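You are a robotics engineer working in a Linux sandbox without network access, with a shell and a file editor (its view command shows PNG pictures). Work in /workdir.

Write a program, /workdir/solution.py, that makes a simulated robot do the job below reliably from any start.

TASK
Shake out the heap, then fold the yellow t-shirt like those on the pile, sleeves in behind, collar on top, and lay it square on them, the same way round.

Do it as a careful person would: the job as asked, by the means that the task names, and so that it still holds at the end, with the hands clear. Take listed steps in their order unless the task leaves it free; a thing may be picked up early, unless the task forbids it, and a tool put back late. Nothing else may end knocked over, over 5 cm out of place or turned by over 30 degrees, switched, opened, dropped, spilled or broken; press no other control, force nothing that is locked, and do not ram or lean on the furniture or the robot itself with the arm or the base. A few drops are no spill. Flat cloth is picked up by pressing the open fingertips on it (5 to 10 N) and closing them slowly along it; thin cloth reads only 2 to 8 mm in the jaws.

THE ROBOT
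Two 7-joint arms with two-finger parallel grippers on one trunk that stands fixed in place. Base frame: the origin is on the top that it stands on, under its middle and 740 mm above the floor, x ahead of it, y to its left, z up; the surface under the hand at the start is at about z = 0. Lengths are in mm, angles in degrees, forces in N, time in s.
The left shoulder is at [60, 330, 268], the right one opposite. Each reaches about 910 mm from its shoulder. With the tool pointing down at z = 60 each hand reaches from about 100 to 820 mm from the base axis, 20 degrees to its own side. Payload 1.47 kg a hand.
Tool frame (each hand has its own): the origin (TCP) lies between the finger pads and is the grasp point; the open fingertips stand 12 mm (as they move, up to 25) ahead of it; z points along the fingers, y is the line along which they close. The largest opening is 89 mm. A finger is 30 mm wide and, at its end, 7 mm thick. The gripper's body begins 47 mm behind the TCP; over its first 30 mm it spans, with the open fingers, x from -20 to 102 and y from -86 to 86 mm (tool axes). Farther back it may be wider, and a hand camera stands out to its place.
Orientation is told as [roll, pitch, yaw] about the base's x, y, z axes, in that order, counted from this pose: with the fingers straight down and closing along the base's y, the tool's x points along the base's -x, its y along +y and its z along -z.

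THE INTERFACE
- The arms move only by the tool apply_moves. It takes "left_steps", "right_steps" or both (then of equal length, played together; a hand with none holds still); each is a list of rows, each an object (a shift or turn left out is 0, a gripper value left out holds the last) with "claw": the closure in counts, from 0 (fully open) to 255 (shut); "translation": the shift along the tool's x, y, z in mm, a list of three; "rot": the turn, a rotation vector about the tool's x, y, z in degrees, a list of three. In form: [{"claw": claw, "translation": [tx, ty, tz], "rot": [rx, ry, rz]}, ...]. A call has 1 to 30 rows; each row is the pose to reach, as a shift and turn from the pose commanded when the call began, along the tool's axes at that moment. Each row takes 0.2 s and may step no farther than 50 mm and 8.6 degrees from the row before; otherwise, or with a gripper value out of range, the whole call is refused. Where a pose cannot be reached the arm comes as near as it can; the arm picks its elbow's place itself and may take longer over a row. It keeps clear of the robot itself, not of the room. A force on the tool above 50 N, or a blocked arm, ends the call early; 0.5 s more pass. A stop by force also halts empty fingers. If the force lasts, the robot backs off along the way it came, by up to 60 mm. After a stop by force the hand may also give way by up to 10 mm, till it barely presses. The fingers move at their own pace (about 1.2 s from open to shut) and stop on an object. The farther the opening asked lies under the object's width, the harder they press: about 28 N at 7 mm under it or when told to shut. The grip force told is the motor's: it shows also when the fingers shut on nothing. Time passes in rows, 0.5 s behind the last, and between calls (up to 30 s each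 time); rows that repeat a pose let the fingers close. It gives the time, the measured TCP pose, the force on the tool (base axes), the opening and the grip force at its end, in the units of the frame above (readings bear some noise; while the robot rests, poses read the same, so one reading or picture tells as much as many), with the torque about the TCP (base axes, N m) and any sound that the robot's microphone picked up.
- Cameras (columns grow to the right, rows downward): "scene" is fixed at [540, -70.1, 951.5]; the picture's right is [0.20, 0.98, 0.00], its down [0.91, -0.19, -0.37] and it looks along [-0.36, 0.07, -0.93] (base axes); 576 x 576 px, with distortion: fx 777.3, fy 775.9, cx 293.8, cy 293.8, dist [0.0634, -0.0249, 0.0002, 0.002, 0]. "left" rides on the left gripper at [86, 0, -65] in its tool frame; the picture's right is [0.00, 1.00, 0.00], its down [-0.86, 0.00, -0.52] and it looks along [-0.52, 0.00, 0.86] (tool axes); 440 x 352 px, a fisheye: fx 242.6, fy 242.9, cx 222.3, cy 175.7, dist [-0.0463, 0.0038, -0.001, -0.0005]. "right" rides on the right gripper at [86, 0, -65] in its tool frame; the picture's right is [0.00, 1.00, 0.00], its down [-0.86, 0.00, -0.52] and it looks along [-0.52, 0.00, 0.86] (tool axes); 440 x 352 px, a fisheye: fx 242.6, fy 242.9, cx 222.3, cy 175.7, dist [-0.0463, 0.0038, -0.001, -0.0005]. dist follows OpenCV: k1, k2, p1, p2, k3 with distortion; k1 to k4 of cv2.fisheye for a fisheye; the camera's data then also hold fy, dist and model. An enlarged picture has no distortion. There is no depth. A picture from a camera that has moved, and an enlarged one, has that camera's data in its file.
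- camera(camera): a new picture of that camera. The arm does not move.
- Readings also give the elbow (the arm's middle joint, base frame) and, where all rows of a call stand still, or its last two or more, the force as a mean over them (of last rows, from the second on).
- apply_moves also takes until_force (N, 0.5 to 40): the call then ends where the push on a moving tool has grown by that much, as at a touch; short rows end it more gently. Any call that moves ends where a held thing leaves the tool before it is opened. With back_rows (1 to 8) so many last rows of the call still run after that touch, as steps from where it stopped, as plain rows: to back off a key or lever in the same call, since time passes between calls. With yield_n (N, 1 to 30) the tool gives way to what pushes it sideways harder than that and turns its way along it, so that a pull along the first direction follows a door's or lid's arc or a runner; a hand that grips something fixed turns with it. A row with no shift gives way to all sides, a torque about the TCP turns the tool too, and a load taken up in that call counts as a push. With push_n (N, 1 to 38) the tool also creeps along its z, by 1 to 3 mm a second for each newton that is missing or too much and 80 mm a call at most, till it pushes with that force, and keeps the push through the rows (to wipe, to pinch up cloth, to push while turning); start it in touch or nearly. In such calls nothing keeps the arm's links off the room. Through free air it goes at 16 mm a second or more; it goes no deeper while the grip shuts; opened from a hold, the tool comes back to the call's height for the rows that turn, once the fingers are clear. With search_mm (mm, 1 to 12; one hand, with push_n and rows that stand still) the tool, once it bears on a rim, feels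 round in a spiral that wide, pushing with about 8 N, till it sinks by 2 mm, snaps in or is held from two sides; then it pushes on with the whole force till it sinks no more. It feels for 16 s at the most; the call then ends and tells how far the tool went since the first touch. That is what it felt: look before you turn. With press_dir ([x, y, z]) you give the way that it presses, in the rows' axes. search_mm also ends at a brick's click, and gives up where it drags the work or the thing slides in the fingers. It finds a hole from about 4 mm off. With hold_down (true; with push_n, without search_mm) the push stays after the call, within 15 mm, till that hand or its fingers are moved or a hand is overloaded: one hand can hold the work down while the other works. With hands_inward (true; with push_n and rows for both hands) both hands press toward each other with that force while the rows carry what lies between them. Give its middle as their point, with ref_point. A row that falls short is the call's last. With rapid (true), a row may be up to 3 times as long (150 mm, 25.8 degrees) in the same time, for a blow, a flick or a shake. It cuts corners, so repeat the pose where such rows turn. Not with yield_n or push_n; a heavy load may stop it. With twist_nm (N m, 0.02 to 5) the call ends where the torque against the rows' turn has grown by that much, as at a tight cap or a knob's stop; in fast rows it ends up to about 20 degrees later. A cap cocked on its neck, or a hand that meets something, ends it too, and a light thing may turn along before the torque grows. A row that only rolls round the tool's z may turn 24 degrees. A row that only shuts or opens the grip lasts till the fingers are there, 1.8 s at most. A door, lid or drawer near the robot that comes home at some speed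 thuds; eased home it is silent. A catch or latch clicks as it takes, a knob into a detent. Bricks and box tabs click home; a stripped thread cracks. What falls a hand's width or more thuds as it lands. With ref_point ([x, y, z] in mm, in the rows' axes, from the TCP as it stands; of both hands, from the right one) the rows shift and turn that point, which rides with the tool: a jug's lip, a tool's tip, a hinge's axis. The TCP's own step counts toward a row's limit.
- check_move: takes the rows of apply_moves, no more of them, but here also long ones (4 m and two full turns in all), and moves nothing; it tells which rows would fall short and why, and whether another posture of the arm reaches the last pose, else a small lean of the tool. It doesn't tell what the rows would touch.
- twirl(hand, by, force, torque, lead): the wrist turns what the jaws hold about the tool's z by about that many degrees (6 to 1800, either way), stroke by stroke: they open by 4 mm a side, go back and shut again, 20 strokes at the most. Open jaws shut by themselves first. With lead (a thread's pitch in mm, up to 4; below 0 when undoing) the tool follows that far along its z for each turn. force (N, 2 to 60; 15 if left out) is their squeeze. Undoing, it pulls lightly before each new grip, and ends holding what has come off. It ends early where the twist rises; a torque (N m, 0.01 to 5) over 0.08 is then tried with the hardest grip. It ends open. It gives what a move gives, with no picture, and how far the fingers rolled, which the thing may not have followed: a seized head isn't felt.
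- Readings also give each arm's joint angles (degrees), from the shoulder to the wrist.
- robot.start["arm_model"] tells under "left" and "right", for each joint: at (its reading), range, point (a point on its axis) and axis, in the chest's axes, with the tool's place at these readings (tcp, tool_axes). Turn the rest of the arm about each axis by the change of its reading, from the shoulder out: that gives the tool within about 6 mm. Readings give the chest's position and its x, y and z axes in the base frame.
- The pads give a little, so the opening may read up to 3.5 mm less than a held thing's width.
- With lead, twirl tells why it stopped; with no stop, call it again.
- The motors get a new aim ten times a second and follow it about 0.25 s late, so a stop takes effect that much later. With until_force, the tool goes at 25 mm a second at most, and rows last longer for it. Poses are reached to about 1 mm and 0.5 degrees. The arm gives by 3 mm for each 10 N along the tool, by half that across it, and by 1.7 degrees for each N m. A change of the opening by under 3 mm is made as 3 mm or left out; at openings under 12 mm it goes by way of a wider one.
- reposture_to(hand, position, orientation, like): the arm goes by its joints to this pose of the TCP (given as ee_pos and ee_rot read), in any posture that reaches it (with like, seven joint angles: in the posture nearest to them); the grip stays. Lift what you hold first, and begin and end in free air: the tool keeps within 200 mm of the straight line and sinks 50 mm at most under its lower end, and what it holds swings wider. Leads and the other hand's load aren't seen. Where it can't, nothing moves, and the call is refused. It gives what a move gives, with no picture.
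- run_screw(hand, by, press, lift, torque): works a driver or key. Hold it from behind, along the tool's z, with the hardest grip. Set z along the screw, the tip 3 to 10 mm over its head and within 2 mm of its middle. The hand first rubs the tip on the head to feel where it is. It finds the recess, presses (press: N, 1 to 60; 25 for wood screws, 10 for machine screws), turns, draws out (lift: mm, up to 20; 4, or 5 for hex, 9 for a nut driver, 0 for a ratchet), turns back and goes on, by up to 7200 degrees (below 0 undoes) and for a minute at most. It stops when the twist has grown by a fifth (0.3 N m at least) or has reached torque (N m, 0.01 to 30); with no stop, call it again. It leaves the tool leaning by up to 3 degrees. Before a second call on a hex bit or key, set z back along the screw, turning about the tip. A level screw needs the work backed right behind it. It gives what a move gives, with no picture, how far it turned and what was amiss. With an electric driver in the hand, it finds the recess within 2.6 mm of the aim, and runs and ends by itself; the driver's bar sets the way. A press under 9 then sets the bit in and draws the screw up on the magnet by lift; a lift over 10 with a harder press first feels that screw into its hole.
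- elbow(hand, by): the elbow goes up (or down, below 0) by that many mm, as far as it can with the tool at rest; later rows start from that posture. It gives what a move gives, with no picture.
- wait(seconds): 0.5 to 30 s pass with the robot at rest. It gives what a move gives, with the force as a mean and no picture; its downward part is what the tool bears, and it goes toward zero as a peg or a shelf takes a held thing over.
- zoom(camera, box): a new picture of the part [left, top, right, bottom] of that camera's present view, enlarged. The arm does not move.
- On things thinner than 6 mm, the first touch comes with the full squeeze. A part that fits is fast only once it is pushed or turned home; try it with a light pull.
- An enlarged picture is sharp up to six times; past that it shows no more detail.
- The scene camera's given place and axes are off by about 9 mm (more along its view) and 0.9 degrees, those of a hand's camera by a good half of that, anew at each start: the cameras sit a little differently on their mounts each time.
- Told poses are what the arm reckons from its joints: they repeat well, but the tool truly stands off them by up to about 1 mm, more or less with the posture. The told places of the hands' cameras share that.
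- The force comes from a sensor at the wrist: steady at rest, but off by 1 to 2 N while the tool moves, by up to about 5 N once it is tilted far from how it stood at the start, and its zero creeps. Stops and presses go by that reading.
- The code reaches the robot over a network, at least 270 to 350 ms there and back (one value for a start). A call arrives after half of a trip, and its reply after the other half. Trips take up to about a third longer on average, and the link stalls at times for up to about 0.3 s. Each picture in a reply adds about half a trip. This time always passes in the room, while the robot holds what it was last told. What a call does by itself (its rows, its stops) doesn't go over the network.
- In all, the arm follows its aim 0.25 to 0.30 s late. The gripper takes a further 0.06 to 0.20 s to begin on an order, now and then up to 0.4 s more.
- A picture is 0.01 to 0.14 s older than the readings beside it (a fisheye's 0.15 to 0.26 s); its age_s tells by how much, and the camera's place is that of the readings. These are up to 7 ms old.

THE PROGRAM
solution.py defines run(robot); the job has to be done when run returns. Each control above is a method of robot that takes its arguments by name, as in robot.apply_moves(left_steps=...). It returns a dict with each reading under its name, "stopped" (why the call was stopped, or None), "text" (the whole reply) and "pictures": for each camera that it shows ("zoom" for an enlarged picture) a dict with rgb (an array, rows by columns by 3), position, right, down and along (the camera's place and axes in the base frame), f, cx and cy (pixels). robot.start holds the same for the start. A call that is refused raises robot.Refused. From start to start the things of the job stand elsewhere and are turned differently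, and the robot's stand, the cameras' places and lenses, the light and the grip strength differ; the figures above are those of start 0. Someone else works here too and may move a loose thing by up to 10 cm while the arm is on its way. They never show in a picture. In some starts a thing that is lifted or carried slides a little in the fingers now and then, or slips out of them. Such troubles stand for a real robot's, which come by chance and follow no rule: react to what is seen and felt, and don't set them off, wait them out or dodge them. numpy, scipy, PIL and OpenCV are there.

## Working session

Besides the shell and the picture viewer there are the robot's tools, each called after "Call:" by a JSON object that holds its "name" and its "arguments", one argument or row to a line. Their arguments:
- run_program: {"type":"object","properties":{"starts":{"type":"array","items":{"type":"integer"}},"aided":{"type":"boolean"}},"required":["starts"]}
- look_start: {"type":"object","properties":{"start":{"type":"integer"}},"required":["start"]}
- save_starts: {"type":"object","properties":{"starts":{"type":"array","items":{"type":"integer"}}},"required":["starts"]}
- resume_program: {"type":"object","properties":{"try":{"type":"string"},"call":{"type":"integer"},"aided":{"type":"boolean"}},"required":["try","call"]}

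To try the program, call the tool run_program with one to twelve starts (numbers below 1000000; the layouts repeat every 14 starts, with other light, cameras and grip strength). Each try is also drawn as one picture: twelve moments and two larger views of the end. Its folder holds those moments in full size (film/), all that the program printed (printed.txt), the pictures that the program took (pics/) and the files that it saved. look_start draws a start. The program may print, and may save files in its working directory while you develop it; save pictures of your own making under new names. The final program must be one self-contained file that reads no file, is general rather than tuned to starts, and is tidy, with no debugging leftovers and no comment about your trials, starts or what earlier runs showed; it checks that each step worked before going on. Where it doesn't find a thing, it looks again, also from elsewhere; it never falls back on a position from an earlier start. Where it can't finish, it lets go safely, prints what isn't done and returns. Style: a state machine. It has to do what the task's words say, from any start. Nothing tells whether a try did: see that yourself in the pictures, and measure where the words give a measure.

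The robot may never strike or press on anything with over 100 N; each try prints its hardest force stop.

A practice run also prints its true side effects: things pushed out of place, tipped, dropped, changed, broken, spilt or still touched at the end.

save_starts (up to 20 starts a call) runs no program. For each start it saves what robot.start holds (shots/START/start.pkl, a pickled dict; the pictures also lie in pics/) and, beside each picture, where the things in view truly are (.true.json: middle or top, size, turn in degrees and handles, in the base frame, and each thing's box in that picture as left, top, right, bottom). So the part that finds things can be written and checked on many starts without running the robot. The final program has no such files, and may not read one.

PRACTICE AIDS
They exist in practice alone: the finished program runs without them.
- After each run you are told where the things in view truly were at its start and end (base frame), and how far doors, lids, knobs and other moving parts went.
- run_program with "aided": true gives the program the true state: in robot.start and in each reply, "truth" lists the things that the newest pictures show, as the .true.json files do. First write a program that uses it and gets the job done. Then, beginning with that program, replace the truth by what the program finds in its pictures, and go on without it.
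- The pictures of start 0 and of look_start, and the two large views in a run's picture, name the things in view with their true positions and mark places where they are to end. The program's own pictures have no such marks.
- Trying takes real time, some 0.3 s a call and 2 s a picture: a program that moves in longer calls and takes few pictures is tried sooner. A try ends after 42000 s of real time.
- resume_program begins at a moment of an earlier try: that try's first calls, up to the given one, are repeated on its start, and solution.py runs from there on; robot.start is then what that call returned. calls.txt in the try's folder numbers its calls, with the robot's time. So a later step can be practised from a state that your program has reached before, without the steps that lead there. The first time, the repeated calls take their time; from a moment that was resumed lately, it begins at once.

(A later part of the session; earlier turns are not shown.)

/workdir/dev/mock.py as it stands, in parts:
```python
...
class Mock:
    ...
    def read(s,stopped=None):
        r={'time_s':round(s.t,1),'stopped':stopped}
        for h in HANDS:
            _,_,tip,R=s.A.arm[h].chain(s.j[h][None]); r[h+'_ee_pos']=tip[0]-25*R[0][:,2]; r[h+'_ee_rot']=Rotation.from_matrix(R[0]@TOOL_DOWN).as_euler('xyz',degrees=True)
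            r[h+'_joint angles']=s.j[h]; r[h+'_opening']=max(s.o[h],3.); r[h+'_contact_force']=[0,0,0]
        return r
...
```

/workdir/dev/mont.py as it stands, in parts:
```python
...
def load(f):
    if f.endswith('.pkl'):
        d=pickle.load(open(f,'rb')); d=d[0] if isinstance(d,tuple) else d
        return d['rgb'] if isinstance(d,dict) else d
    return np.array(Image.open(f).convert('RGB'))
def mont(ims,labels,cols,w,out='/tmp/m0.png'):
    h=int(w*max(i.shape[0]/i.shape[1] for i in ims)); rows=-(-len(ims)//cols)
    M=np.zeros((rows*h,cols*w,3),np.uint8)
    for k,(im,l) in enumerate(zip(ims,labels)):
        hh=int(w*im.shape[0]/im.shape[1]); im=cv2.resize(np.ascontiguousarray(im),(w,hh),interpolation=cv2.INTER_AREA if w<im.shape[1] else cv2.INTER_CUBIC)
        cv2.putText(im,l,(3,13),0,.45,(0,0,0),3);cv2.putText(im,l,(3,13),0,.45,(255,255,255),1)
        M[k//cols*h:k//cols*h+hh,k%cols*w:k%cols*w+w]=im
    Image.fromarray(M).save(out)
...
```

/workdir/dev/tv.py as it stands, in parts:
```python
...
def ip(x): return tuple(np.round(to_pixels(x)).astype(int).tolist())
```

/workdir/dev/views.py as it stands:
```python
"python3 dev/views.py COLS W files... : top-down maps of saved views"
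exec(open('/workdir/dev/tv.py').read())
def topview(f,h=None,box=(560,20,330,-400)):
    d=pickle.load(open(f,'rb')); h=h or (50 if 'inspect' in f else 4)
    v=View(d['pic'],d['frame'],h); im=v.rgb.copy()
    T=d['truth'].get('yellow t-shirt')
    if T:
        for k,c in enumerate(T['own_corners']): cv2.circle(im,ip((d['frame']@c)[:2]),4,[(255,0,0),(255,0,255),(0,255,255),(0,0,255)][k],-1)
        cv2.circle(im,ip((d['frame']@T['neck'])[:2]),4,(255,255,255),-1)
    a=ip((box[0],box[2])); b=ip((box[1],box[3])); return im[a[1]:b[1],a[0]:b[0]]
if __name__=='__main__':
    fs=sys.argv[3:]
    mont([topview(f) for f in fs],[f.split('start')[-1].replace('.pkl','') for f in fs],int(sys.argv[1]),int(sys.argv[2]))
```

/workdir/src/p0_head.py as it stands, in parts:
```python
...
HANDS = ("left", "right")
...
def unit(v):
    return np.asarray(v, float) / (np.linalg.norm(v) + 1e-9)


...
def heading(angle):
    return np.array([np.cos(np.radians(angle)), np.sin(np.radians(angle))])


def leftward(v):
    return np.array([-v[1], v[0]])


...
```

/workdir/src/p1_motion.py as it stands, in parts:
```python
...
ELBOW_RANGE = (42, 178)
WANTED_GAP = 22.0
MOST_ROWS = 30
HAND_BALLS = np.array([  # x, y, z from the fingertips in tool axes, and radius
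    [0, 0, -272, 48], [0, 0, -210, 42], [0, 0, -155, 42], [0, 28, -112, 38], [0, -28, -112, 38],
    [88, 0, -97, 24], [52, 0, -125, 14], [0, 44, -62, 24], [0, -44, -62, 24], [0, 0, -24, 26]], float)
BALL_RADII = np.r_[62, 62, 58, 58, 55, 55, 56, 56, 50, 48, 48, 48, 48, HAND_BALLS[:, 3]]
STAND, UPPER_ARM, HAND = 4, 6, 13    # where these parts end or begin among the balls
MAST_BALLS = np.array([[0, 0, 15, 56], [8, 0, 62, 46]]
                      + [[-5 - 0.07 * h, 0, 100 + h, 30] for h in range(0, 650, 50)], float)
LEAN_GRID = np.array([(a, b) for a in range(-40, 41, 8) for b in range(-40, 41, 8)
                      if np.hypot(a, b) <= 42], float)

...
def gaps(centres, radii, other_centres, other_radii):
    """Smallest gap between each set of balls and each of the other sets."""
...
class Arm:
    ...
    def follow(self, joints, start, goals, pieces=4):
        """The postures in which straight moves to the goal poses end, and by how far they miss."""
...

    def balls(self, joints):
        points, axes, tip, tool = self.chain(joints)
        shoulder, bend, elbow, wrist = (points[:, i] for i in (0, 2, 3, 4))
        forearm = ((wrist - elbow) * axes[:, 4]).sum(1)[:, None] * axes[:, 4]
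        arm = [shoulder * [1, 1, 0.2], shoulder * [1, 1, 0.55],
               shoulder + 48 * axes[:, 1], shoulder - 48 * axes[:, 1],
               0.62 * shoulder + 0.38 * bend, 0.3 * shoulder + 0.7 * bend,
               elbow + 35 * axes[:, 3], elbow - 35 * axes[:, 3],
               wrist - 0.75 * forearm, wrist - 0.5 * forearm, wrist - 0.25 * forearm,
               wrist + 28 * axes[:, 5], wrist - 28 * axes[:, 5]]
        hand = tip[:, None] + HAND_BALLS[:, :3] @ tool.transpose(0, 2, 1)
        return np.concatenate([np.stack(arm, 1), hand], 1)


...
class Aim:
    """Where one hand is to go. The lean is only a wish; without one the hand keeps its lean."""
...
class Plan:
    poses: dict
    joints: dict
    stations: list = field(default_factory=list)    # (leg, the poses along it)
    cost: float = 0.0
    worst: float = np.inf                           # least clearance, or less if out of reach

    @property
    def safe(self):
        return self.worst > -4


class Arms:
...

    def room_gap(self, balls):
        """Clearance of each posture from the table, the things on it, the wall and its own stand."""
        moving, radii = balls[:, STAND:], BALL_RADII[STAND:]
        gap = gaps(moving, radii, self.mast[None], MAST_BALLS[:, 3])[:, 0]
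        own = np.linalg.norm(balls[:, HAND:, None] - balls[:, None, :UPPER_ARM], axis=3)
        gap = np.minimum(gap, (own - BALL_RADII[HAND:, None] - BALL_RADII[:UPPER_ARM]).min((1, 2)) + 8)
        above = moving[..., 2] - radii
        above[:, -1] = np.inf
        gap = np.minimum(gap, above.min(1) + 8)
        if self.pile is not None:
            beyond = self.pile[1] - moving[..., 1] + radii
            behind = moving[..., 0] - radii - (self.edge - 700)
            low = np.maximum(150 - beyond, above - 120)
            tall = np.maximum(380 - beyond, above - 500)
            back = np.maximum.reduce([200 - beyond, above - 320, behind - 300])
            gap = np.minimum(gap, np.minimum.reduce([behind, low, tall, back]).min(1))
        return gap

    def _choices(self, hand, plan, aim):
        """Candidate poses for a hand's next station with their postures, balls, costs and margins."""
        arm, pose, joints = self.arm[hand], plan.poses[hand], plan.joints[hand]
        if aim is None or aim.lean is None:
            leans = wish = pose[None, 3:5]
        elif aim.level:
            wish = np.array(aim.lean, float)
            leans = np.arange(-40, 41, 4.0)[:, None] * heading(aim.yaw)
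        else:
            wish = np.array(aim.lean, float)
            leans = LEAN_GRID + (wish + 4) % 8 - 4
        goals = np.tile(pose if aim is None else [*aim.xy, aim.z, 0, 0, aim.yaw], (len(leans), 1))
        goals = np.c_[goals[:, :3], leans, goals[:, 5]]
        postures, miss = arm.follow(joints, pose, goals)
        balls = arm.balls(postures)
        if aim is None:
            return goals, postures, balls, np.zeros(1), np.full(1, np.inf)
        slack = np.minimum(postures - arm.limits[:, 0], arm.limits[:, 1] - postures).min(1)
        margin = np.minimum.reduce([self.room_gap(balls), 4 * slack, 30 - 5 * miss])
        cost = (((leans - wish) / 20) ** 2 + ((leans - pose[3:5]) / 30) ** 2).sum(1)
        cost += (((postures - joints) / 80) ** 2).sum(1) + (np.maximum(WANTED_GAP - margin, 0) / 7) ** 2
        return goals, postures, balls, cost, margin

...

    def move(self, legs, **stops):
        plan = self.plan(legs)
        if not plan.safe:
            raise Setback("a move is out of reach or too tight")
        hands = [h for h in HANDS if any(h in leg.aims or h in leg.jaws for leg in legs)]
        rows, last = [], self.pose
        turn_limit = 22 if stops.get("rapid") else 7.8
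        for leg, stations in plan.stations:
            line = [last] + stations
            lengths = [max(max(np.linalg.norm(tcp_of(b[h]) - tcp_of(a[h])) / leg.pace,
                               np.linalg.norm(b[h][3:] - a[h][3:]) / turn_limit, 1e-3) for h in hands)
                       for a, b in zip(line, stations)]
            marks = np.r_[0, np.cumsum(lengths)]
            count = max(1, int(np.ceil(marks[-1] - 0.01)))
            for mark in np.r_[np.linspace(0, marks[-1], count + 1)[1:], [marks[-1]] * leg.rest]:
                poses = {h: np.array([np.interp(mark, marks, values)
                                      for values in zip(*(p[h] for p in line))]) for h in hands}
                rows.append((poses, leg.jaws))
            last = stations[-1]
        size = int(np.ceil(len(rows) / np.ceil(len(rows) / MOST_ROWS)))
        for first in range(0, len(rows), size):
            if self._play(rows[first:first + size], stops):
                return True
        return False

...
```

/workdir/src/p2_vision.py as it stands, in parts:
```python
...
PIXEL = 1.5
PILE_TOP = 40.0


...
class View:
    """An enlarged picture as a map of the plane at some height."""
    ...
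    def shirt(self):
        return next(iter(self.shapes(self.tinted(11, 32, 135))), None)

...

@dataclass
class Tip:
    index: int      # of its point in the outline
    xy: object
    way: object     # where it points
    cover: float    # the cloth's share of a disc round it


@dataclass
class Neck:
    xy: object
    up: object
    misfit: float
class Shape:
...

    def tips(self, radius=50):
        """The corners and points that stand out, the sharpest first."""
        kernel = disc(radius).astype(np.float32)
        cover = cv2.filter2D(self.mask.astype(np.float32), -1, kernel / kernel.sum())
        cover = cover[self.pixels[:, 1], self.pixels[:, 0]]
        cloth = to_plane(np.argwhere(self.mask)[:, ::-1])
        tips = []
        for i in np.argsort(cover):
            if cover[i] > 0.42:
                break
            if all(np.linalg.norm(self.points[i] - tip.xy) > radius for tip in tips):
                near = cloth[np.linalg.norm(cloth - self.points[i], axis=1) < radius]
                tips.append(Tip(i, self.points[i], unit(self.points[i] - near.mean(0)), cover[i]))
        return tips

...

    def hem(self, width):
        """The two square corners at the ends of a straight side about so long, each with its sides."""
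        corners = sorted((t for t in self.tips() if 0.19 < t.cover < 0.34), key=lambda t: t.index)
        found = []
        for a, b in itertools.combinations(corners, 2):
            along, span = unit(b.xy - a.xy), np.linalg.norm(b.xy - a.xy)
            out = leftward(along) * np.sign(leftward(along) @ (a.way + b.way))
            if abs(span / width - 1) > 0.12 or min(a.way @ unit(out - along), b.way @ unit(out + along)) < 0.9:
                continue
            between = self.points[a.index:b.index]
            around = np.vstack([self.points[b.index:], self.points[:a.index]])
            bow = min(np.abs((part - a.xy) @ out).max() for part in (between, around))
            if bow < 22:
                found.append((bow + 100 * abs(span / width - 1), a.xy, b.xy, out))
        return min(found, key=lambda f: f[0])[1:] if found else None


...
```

```bash
cd /workdir && cat > dev/chain.py <<'E'
import numpy as np,sys,itertools
def sim(R,damp,lag,L=212,mu=.7,EI=25.,N=12,lean=30):
    "R: (B,rows,2) hand places every .2 s; ground z=0"
    B=len(R); l=L/N; dt=.002; n=R.shape[1]
    P=np.repeat(R[:,:1],N+1,1).astype(float); P[...,1]-=l*np.arange(N+1); V=np.zeros_like(P); h=R[:,0].astype(float); h2=h.copy(); k=9810*EI**3/l**4
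    land=np.full(B,np.nan); damp=np.array(damp)[:,None,None]; lag=np.array(lag)[:,None]; bd=l*np.array([np.sin(np.radians(lean)),np.cos(np.radians(lean))])
    for T in np.arange(-1.,n*.2+.5,dt):
        u=np.clip(T/.2,0,n-1.0001); i=int(u); a=R[:,i]+(u-i)*(R[:,i+1]-R[:,i]); h+=(a-h)*dt/(lag/2); h2+=(h-h2)*dt/(lag/2)
        Q=np.concatenate([(h2+bd)[:,None],P],1); c=Q[:,:-2]-2*Q[:,1:-1]+Q[:,2:]; F=np.zeros_like(Q); F[:,:-2]-=c; F[:,1:-1]+=2*c; F[:,2:]-=c
        V+=dt*(k*F[:,1:]+[0,-9810]-(damp if T>0 else 8)*V); X=P+dt*V; X[:,0]=h2
        for it in range(10):
            for s in(0,1):
                a_,b_=X[:,s:N:2],X[:,s+1:N+1:2]; d=b_-a_; e=d*(1-l/np.sqrt((d*d).sum(2,keepdims=True)))/2; a_+=e; b_-=e; X[:,0]=h2
        pen=np.maximum(-X[...,1],0); X[...,1]+=pen; dx=X[...,0]-P[...,0]; X[...,0]-=np.clip(dx,-mu*pen,mu*pen)
        land=np.where(np.isnan(land)&(pen[:,-1]>0),X[:,-1,0],land)
        V=(X-P)/dt; P=X
    return P,land
if __name__=='__main__':
    H=250; C={}
    for D in(100,160):
      for hn,hz in{'1':[D,0],'2':[D,D/2,0],'3':[D,2*D/3,D/3,0],'ob2':[0,D/2,D,D/2,0],'ob1':[0,D,D,0],'2a':[D,.65*D,0]}.items():
        for vn,(z0,vt) in{'a':(0,[-20,-110,-190]),'b':(0,[0,-60,-150,-200]),'c':(0,[-50,-130,-200]),'d':(0,[0,-130,-200]),'e':(20,[0,-130,-200]),'f':(0,[-30,-170,-200])}.items():
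            rows=[(x,H) for x in hz]; rows[-1]=(0,H+z0); rows+=[(12*i,H+z) for i,z in enumerate(vt)]; rows=[rows[0]]*(9-len(rows))+rows; C[D,hn,vn]=rows
    par=[(.3,.06),(.3,.12),(.3,.2),(2,.06),(2,.2)]
    R=np.array([r for r in C.values() for p in par],float); P,land=sim(R,[p[0] for r in C for p in par],[p[1] for r in C for p in par])
    tip=P[:,-1,0].reshape(len(C),-1); straight=(np.diff(P[...,0],axis=1)>3).sum(1).reshape(len(C),-1)
    for k,t,s in zip(C,tip,straight):
        if t.mean()<-.33*k[0]: print(k,t.round().astype(int),s)
E
time python3 dev/chain.py
```

```text
(100, '1', 'a') [-118 -104  -74  -98  -47] [2 3 3 2 4]
(100, '1', 'b') [-71 -62 -54 -68 -48] [2 4 4 3 4]
(100, '1', 'c') [-117 -104  -61  -20   -8] [2 3 4 4 4]
(100, '1', 'd') [-131 -111  -80 -113  -60] [2 3 3 2 4]
(100, '1', 'e') [-128 -108  -77 -105  -58] [2 2 3 3 3]
(100, '1', 'f') [-135 -115  -79 -104  -28] [1 3 3 2 5]
(100, '2', 'a') [-78 -69 -53 -67 -39] [4 3 3 4 5]
(100, '2', 'b') [-35 -33 -29 -42 -28] [4 4 4 4 4]
(100, '2', 'c') [-82 -71 -51 -55 -33] [3 4 4 4 4]
(100, '2', 'd') [-87 -75 -56 -73 -40] [2 3 3 3 4]
(100, '2', 'e') [-84 -74 -54 -71 -40] [3 3 4 4 4]
(100, '2', 'f') [-93 -80 -57 -60 -40] [2 3 3 3 4]
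(100, 'ob2', 'a') [-77 -75 -69 -89 -62] [3 4 4 3 4]
(100, 'ob2', 'c') [-90 -91 -84 -91 -71] [3 3 3 3 4]
(100, 'ob2', 'd') [-103  -94  -78 -101  -66] [3 3 3 3 4]
(100, 'ob2', 'e') [-99 -91 -76 -96 -64] [2 3 3 2 4]
(100, 'ob2', 'f') [-129 -118  -98 -106  -73] [2 2 3 2 4]
(100, 'ob1', 'a') [-113 -105  -94 -122  -82] [3 3 3 2 4]
(100, 'ob1', 'b') [-65 -54 -47 -82 -68] [3 3 4 3 3]
(100, 'ob1', 'c') [-129 -122 -113  -37  -15] [2 2 3 3 4]
(100, 'ob1', 'd') [-131 -120 -103 -134  -89] [2 2 3 2 3]
(100, 'ob1', 'e') [-126 -118 -103 -131  -85] [2 2 3 2 3]
(100, 'ob1', 'f') [-147 -139 -124 -139  -48] [0 0 2 0 4]
(100, '2a', 'a') [-92 -80 -59 -78 -40] [3 4 4 4 5]
(100, '2a', 'b') [-51 -47 -39 -51 -34] [3 4 3 4 4]
(100, '2a', 'c') [-95 -80 -54 -51 -28] [3 3 4 4 5]
(100, '2a', 'd') [-103  -87  -63  -87  -42] [3 3 3 3 4]
(100, '2a', 'e') [-98 -84 -61 -82 -42] [2 3 3 3 4]
(100, '2a', 'f') [-108  -91  -55  -80  -36] [3 3 4 3 3]
(160, '1', 'a') [-133 -106  -93 -123  -76] [1 2 3 1 3]
(160, '1', 'b') [-82 -55 -49 -88 -66] [2 4 4 3 3]
(160, '1', 'c') [-130 -129 -109  -54  -23] [2 2 2 4 4]
(160, '1', 'd') [-141 -117 -101 -138  -82] [0 2 3 1 3]
(160, '1', 'e') [-140 -120 -100 -131  -80] [0 2 3 2 3]
(160, '1', 'f') [-153 -143 -119 -135  -54] [0 0 2 2 3]
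(160, '2', 'a') [-84 -79 -69 -91 -61] [4 4 4 3 4]
(160, '2', 'c') [-96 -94 -81 -97 -59] [3 3 3 3 4]
(160, '2', 'd') [-107  -95  -78 -104  -65] [3 3 3 3 4]
(160, '2', 'e') [-102  -92  -75 -100  -63] [3 3 3 3 4]
(160, '2', 'f') [-125 -115  -92 -110  -70] [2 2 3 2 4]
(160, 'ob2', 'a') [-81 -80 -68 -98 -83] [4 3 3 3 4]
(160, 'ob2', 'c') [ -93  -96  -87 -109  -90] [2 3 3 2 3]
(160, 'ob2', 'd') [-105 -102  -83 -119  -91] [3 3 3 2 3]
(160, 'ob2', 'e') [-101 -100  -80 -116  -89] [3 2 3 2 3]
(160, 'ob2', 'f') [-132 -129 -109 -139 -101] [2 2 2 0 3]
(160, 'ob1', 'a') [-121 -115  -94 -124 -108] [2 2 3 2 3]
(160, 'ob1', 'b') [-63 -66 -41 -82 -70] [3 4 3 3 3]
(160, 'ob1', 'c') [-128 -121 -110  -60  -61] [2 2 2 4 4]
(160, 'ob1', 'd') [-148 -130 -108 -134 -115] [0 2 2 2 3]
(160, 'ob1', 'e') [-138 -126 -106 -137 -115] [1 2 2 2 3]
(160, 'ob1', 'f') [-154 -142 -124 -156 -125] [0 0 2 0 2]
(160, '2a', 'a') [-104  -92  -80 -103  -65] [3 3 4 3 4]
(160, '2a', 'c') [-115 -108  -91 -106  -49] [2 3 3 3 4]
(160, '2a', 'd') [-124 -107  -88 -117  -70] [2 2 3 2 4]
(160, '2a', 'e') [-121 -105  -86 -112  -68] [2 2 3 2 4]
(160, '2a', 'f') [-139 -126 -100 -122  -68] [0 2 3 2 4]
real	0m4.844s
user	0m3.996s
sys	0m0.085s
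```

```bash
cd /workdir && cp -r src /tmp/src_011 && python3 - <<'E'
import re
p='src/p1_motion.py'; s=open(p).read()
def rep(a,b):
    global s
    assert s.count(a)==1,a
    s=s.replace(a,b)
rep("BALL_RADII = np.r_[62, 62, 58, 58, 55,","BALL_RADII = np.r_[82, 82, 74, 74, 55,")
rep("STAND, UPPER_ARM, HAND = 4, 6, 13    # where these parts end or begin among the balls","STAND, UPPER_ARM, WRIST, HAND = 4, 6, 10, 13    # where these parts end or begin among the balls")
rep("""LEAN_GRID = np.array([(a, b) for a in range(-40, 41, 8) for b in range(-40, 41, 8)
                      if np.hypot(a, b) <= 42], float)""","""LEAN_GRID = np.array([(a, b) for a in range(-32, 33, 8) for b in range(-32, 33, 8)
                      if np.hypot(a, b) <= 34], float)
MOST_LEAN = 66.0
PILE_TOP = 40.0""")
rep("""    def balls(self, joints):""","""    def easy_lean(self, xy):
        \"\"\"The hand leans to reach far out, and the other way to work close to its own stand.\"\"\"
        out = np.asarray(xy) - self.shoulder[:2]
        return unit(out) * np.interp(np.linalg.norm(out), [90, 230, 620, 905], [-45, 0, 0, 58])

    def balls(self, joints):""")
rep("""    worst: float = np.inf                           # least clearance, or less if out of reach

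    @property
    def safe(self):
        return self.worst > -4
""","""    worst: float = np.inf                           # least clearance, or less if out of reach
    safe: bool = True
""")
a=s.index("    def room_gap"); b=s.index("    def move(self")
s=s[:a]+'''    def room_gap(self, balls):
        """Clearance of each posture from the table, the things on it, the wall and its own stand."""
        moving, radii = balls[:, STAND:], BALL_RADII[STAND:]
        gap = gaps(moving, radii, self.mast[None], MAST_BALLS[:, 3])[:, 0]
        own = np.linalg.norm(balls[:, WRIST:, None] - balls[:, None, :STAND], axis=3)
        gap = np.minimum(gap, (own - BALL_RADII[WRIST:, None] - BALL_RADII[:STAND]).min((1, 2)))
        own = np.linalg.norm(balls[:, HAND:, None] - balls[:, None, STAND:UPPER_ARM], axis=3)
        gap = np.minimum(gap, (own - BALL_RADII[HAND:, None] - BALL_RADII[STAND:UPPER_ARM]).min((1, 2)) + 8)
        above = moving[..., 2] - radii
        gap = np.minimum(gap, above[:, :-1].min(1) + 8)
        if self.pile is not None:
            beyond = self.pile.centre[1] - moving[..., 1] + radii
            behind = moving[..., 0] - radii - (self.edge - WALL)
            low = np.maximum(150 - beyond, above - 120)
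            tall = np.maximum(380 - beyond, above - 500)
            back = np.maximum.reduce([200 - beyond, above - 320, behind - 280])
            pile = 3 * np.maximum(self.pile.outside(moving[..., :2]) - radii - 6, above - PILE_TOP + 14)
            gap = np.minimum(gap, np.minimum.reduce([behind, low, tall, back, pile]).min(1))
        return gap

    def _choices(self, hand, plan, aim):
        """Candidate poses for a hand's next station with their postures, balls, costs and margins."""
        arm, pose, joints = self.arm[hand], plan.poses[hand], plan.joints[hand]
        if aim is None:
            return pose[None], joints[None], arm.balls(joints[None]), np.zeros(1), np.full(1, np.inf)
        if aim.lean is None:
            leans = wish = pose[None, 3:5]
        elif aim.level:
            wish = aim.lean
            leans = np.arange(-56, 57, 4.0)[:, None] * heading(aim.yaw)
        else:
            wish = aim.lean
            leans = LEAN_GRID + wish
            leans = leans[np.linalg.norm(leans, axis=1) < MOST_LEAN]
        goals = np.array([[*aim.xy, aim.z, *lean, aim.yaw] for lean in leans])
        postures, miss = arm.follow(joints, pose, goals)
        balls = arm.balls(postures)
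        slack = np.minimum(postures - arm.limits[:, 0], arm.limits[:, 1] - postures).min(1)
        margin = np.minimum.reduce([self.room_gap(balls), 4 * slack, 30 - 5 * miss])
        cost = (((leans - wish) / 20) ** 2 + ((leans - pose[3:5]) / 30) ** 2).sum(1)
        cost += (((postures - joints) / 80) ** 2).sum(1) + (np.maximum(WANTED_GAP - margin, 0) / 7) ** 2
        return goals, postures, balls, cost, margin

    def clearance(self):
        balls = [self.arm[h].balls(self.joints(h)[None]) for h in HANDS]
        return min(gaps(balls[0], BALL_RADII, balls[1], BALL_RADII)[0, 0], *(self.room_gap(b)[0] for b in balls))

    def plan(self, legs, least=-6):
        """Choose the leans along some legs so that the arms reach and stay clear."""
        plan = Plan(dict(self.pose), {h: self.joints(h) for h in HANDS})
        least = min(least, self.clearance() - 3)
        for leg in legs:
            start = dict(plan.poses)
            shifts = {h: np.r_[a.xy, a.z, a.yaw] - start[h][[0, 1, 2, 5]] for h, a in leg.aims.items()}
            pieces = max([1] + [round(np.linalg.norm(s * [1, 1, 1, 2]) / 100) for s in shifts.values()])
            poses = []
            for share in np.arange(1, pieces + 1) / pieces:
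                aims = {}
                for h, a in leg.aims.items():
                    x, y, z, yaw = start[h][[0, 1, 2, 5]] + share * shifts[h]
                    lean = None if a.lean is None else self.arm[h].easy_lean((x, y)) + a.lean
                    aims[h] = Aim((x, y), z, yaw, lean, a.level and share == 1)
                left, right = (self._choices(h, plan, aims.get(h)) for h in HANDS)
                between = gaps(left[2], BALL_RADII, right[2], BALL_RADII)
                cost = left[3][:, None] + right[3] + (np.maximum(WANTED_GAP - between, 0) / 7) ** 2
                i, j = np.unravel_index(cost.argmin(), cost.shape)
                plan.poses = {"left": left[0][i], "right": right[0][j]}
                plan.joints = {"left": left[1][i], "right": right[1][j]}
                plan.cost += cost[i, j]
                plan.worst = min(plan.worst, between[i, j], left[4][i], right[4][j])
                if plan.worst < least:
                    plan.safe = False
                    return plan
                poses.append(plan.poses)
            plan.stations.append((leg, poses))
        return plan

    def best(self, options, legs_of, least=0):
        """The option whose legs are the easiest for the arms, or None if none is safe."""
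        plans = [self.plan(legs_of(option), least) for option in options]
        costs = [(plan.cost, i) for i, plan in enumerate(plans) if plan.safe]
        return options[min(costs)[1]] if costs else None

'''+s[b:]
rep("WANTED_GAP = 22.0\n","WANTED_GAP = 22.0\nWALL = 680.0            # free room behind the table's far edge\n")
open(p,'w').write(s)
p='src/p2_vision.py'; s=open(p).read()
rep("PILE_TOP = 40.0\n","")
rep('''    def tips(self, radius=50):''','''    def outside(self, xy):
        """How far points lie outside the rectangle round the shape."""
        axes = np.array([heading(self.angle), heading(self.angle + 90)])
        return (np.abs((xy - self.centre) @ axes.T) - self.size / 2).max(-1)

    def tips(self, radius=50):''')
open(p,'w').write(s)
E
cat dev/tv.py; ls runs/011_*/v*assess.pkl | wc -l
python3 - <<'E'
import glob,re
for d in sorted(glob.glob('/workdir/runs/011_*')):
    L=open(d+'/printed.txt').read().split('\n')
    seq=[]
    for l in L:
        if l.startswith('==') and 'assess' not in l: seq.append(l[3:9])
        m=re.search(r'pic v(\d+)_assess',l)
        if m: seq.append(m.group(1))
    print(d[-3:],' '.join(seq))
E
```

```text
import pickle,glob,sys
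exec(''.join(open(f'src/{f}.py').read() for f in('p0_head','p1_motion','p2_vision')))
np.set_printoptions(precision=2,suppress=True,linewidth=200)
sys.path.insert(0,'dev'); from mont import mont
I=np.eye(3)
def ip(x): return tuple(np.round(to_pixels(x)).astype(int).tolist())
64
100 survey 02 spread let_go
101 survey 02 spread 04 hang_b lay_an let_go 06 spread 08 spread let_go 09 spread 11
102 survey 02 spread 04 spread let_go 05 spread 07 spread 09 spread 11
103 survey 02 spread 04 hang_b let_go 06 spread 08 spread 10 hang_b lay_an 12
104 survey 02 spread 04 hang_b lay_an 06 fold_f 07 fold_i 08 carry inspec
105 survey 02 spread 04 spread 06 hang_b lay_an let_go 08 spread 10
107 survey 02 spread 04 hang_b let_go 06 spread 08 spread 10
108 survey 02 spread 04 hang_b lay_an 06 fold_f 07 fold_i let_go 08 spread 10 spread 12
109 survey 02 spread 04 hang_b lay_an let_go 06 spread 08 spread 10 spread 12
110 survey 02 spread 04 hang_b lay_an 06 fold_f 07 fold_i 08 carry inspec
111 survey 02 spread 04 hang_b lay_an 06 spread 08 spread let_go 09 spread 11
t99 survey 02 spread 04 spread 06 hang_b lay_an 08 spread 10 spread 12
```

```bash
cd /workdir && R=runs/011_start; python3 dev/views.py 6 320 ${R}101/v0[89]_assess.pkl ${R}101/v11_assess.pkl ${R}102/v0[479]_assess.pkl ${R}102/v11_assess.pkl ${R}103/v0[68]_assess.pkl ${R}105/v0[468]_assess.pkl ${R}105/v10_assess.pkl ${R}107/v0[68]_assess.pkl ${R}107/v10_assess.pkl ${R}108/v1[02]_assess.pkl ${R}109/v0[68]_assess.pkl ${R}109/v1[02]_assess.pkl ${R}111/v08_assess.pkl ${R}111/v11_assess.pkl ${R}99/v04_assess.pkl ${R}99/v1[02]_assess.pkl ${R}101/v06_assess.pkl ${R}99/v08_assess.pkl ${R}103/v12_assess.pkl
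```

```text
(no output)
```

View /tmp/m0.png

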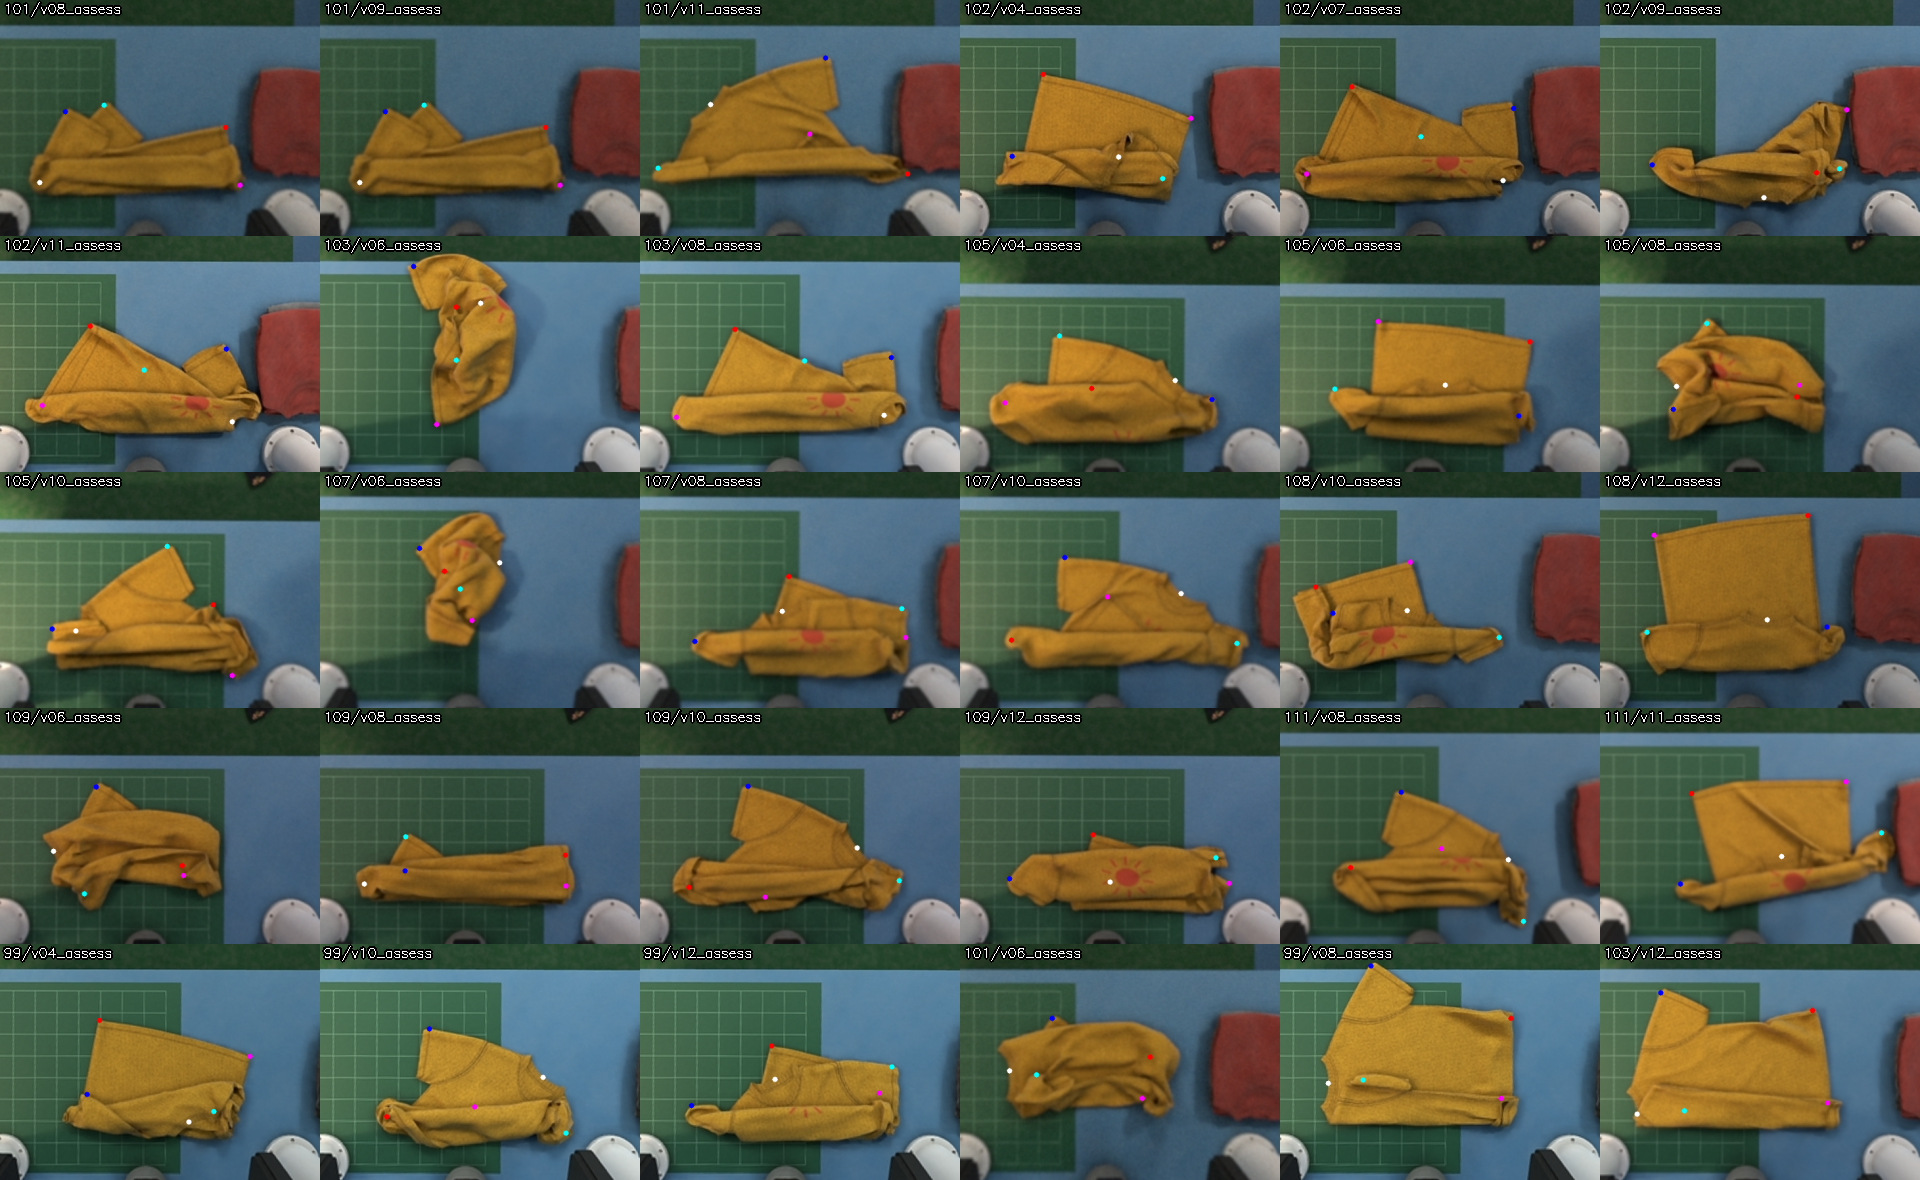

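```bash
cd /workdir && python3 - <<'E'
p='src/p2_vision.py'; s=open(p).read()
a=s.index("    def hem(self"); b=s.index("@dataclass\nclass Line")
s=s[:a]+'''    def edges(self):
        """Each two tips, with the way that the outline between them faces and how far it strays."""
        tips = sorted(self.tips(), key=lambda tip: tip.index)
        for a, b in itertools.permutations(tips, 2):
            part = np.roll(self.points, -a.index, 0)[:(b.index - a.index) % len(self.points) + 1]
            out = -leftward(unit(b.xy - a.xy))
            stray = (part - a.xy) @ out
            yield Edge(b, a, out, np.linalg.norm(b.xy - a.xy), -stray.min(), stray.max())

    def hem(self, width):
        """The straight edge of about this length that has a square corner at each end."""
        def square(tip, way):
            return 0.19 < tip.cover < 0.34 and tip.way @ unit(way) > 0.9

        found = [e for e in self.edges() if abs(e.span / width - 1) < 0.12 and max(e.dent, e.bulge) < 22
                 and square(e.left, e.out + leftward(e.out)) and square(e.right, e.out - leftward(e.out))]
        return min(found, key=lambda e: max(e.dent, e.bulge) + 100 * abs(e.span / width - 1), default=None)

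    def free_edges(self):
        """The edges away from the robot whose ends may be two neighbouring corners, the likeliest first."""
        found = [e for e in self.edges() if 195 < e.span < 480 and e.out[0] > -0.4 and e.dent < 45 and e.bulge < 70]
        return sorted(found, key=lambda e: e.left.cover + e.right.cover + e.dent / 200 + e.bulge / 500)


'''+s[b:]
s=s.replace('''@dataclass
class Neck:''','''@dataclass
class Edge:
    left: Tip       # as seen from inside the shape
    right: Tip
    out: object
    span: float
    dent: float
    bulge: float


@dataclass
class Neck:''')
open(p,'w').write(s)
E
cat > dev/pairs.py <<'E'
exec(open('/workdir/dev/views.py').read().split("if __name__")[0])
ims=[];lab=[]
for f in sys.argv[1:]:
    d=pickle.load(open(f,'rb')); v=View(d['pic'],d['frame'],4); s=v.shirt(); im=topview(f,box=(660,-140,560,-870))
    e=s.hem(354); hem=e is not None; e=e or next(iter(s.free_edges()),None)
    if e: cv2.line(im,ip(e.left.xy),ip(e.right.xy),(0,255,0) if hem else (255,255,255),3); cv2.circle(im,ip(e.left.xy),9,(0,0,0),2)
    a=ip((560,330)); b=ip((20,-400)); ims.append(im[a[1]:b[1],a[0]:b[0]]); lab.append(f.split('start')[-1][:7]+' %d'%s.area)
mont(ims,lab,6,320)
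E
R=runs/011_start; python3 dev/pairs.py ${R}101/v08_assess.pkl ${R}101/v11_assess.pkl ${R}102/v0[479]_assess.pkl ${R}102/v11_assess.pkl ${R}103/v08_assess.pkl ${R}105/v0[46]_assess.pkl ${R}105/v10_assess.pkl ${R}107/v08_assess.pkl ${R}107/v10_assess.pkl ${R}108/v1[02]_assess.pkl ${R}109/v08_assess.pkl ${R}109/v1[02]_assess.pkl ${R}111/v08_assess.pkl ${R}111/v11_assess.pkl ${R}99/v04_assess.pkl ${R}99/v1[02]_assess.pkl  ${R}99/v08_assess.pkl ${R}103/v12_assess.pkl
```

```text
(no output)
```

View /tmp/m0.png

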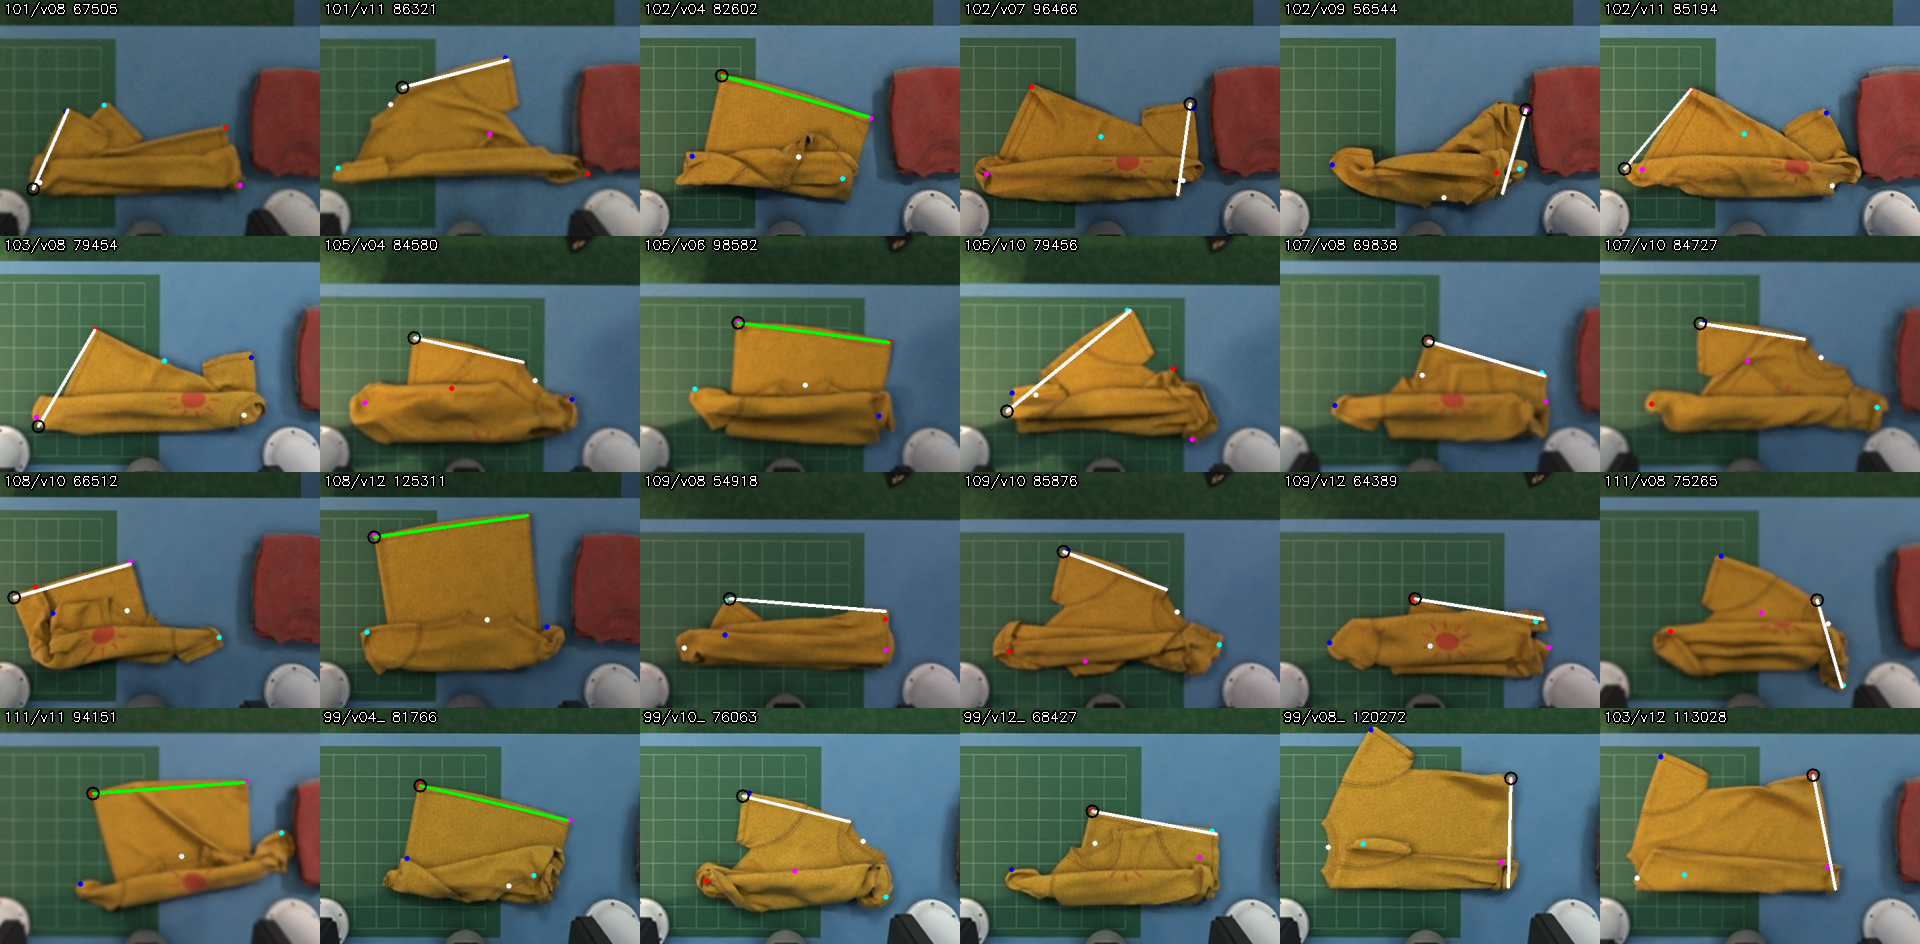

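```bash
cd /workdir && sed -i 's|e.left.cover + e.right.cover + e.dent / 200 + e.bulge / 500)|e.left.cover + e.right.cover + (4 * e.dent + e.bulge - e.span) / 1000)|; s|195 < e.span < 480 and e.out\[0\] > -0.4 and e.dent < 45 and e.bulge < 70|195 < e.span < 500 and e.out[0] > -0.4 and e.dent < 45 and e.bulge < 90|' src/p2_vision.py
R=runs/011_start; python3 dev/pairs.py ${R}101/v08_assess.pkl ${R}101/v11_assess.pkl ${R}102/v0[79]_assess.pkl ${R}102/v11_assess.pkl ${R}103/v08_assess.pkl ${R}105/v04_assess.pkl ${R}105/v10_assess.pkl ${R}107/v08_assess.pkl ${R}107/v10_assess.pkl ${R}108/v10_assess.pkl ${R}109/v08_assess.pkl ${R}109/v1[02]_assess.pkl ${R}111/v08_assess.pkl  ${R}99/v1[02]_assess.pkl  ${R}99/v08_assess.pkl
```

```text
(no output)
```

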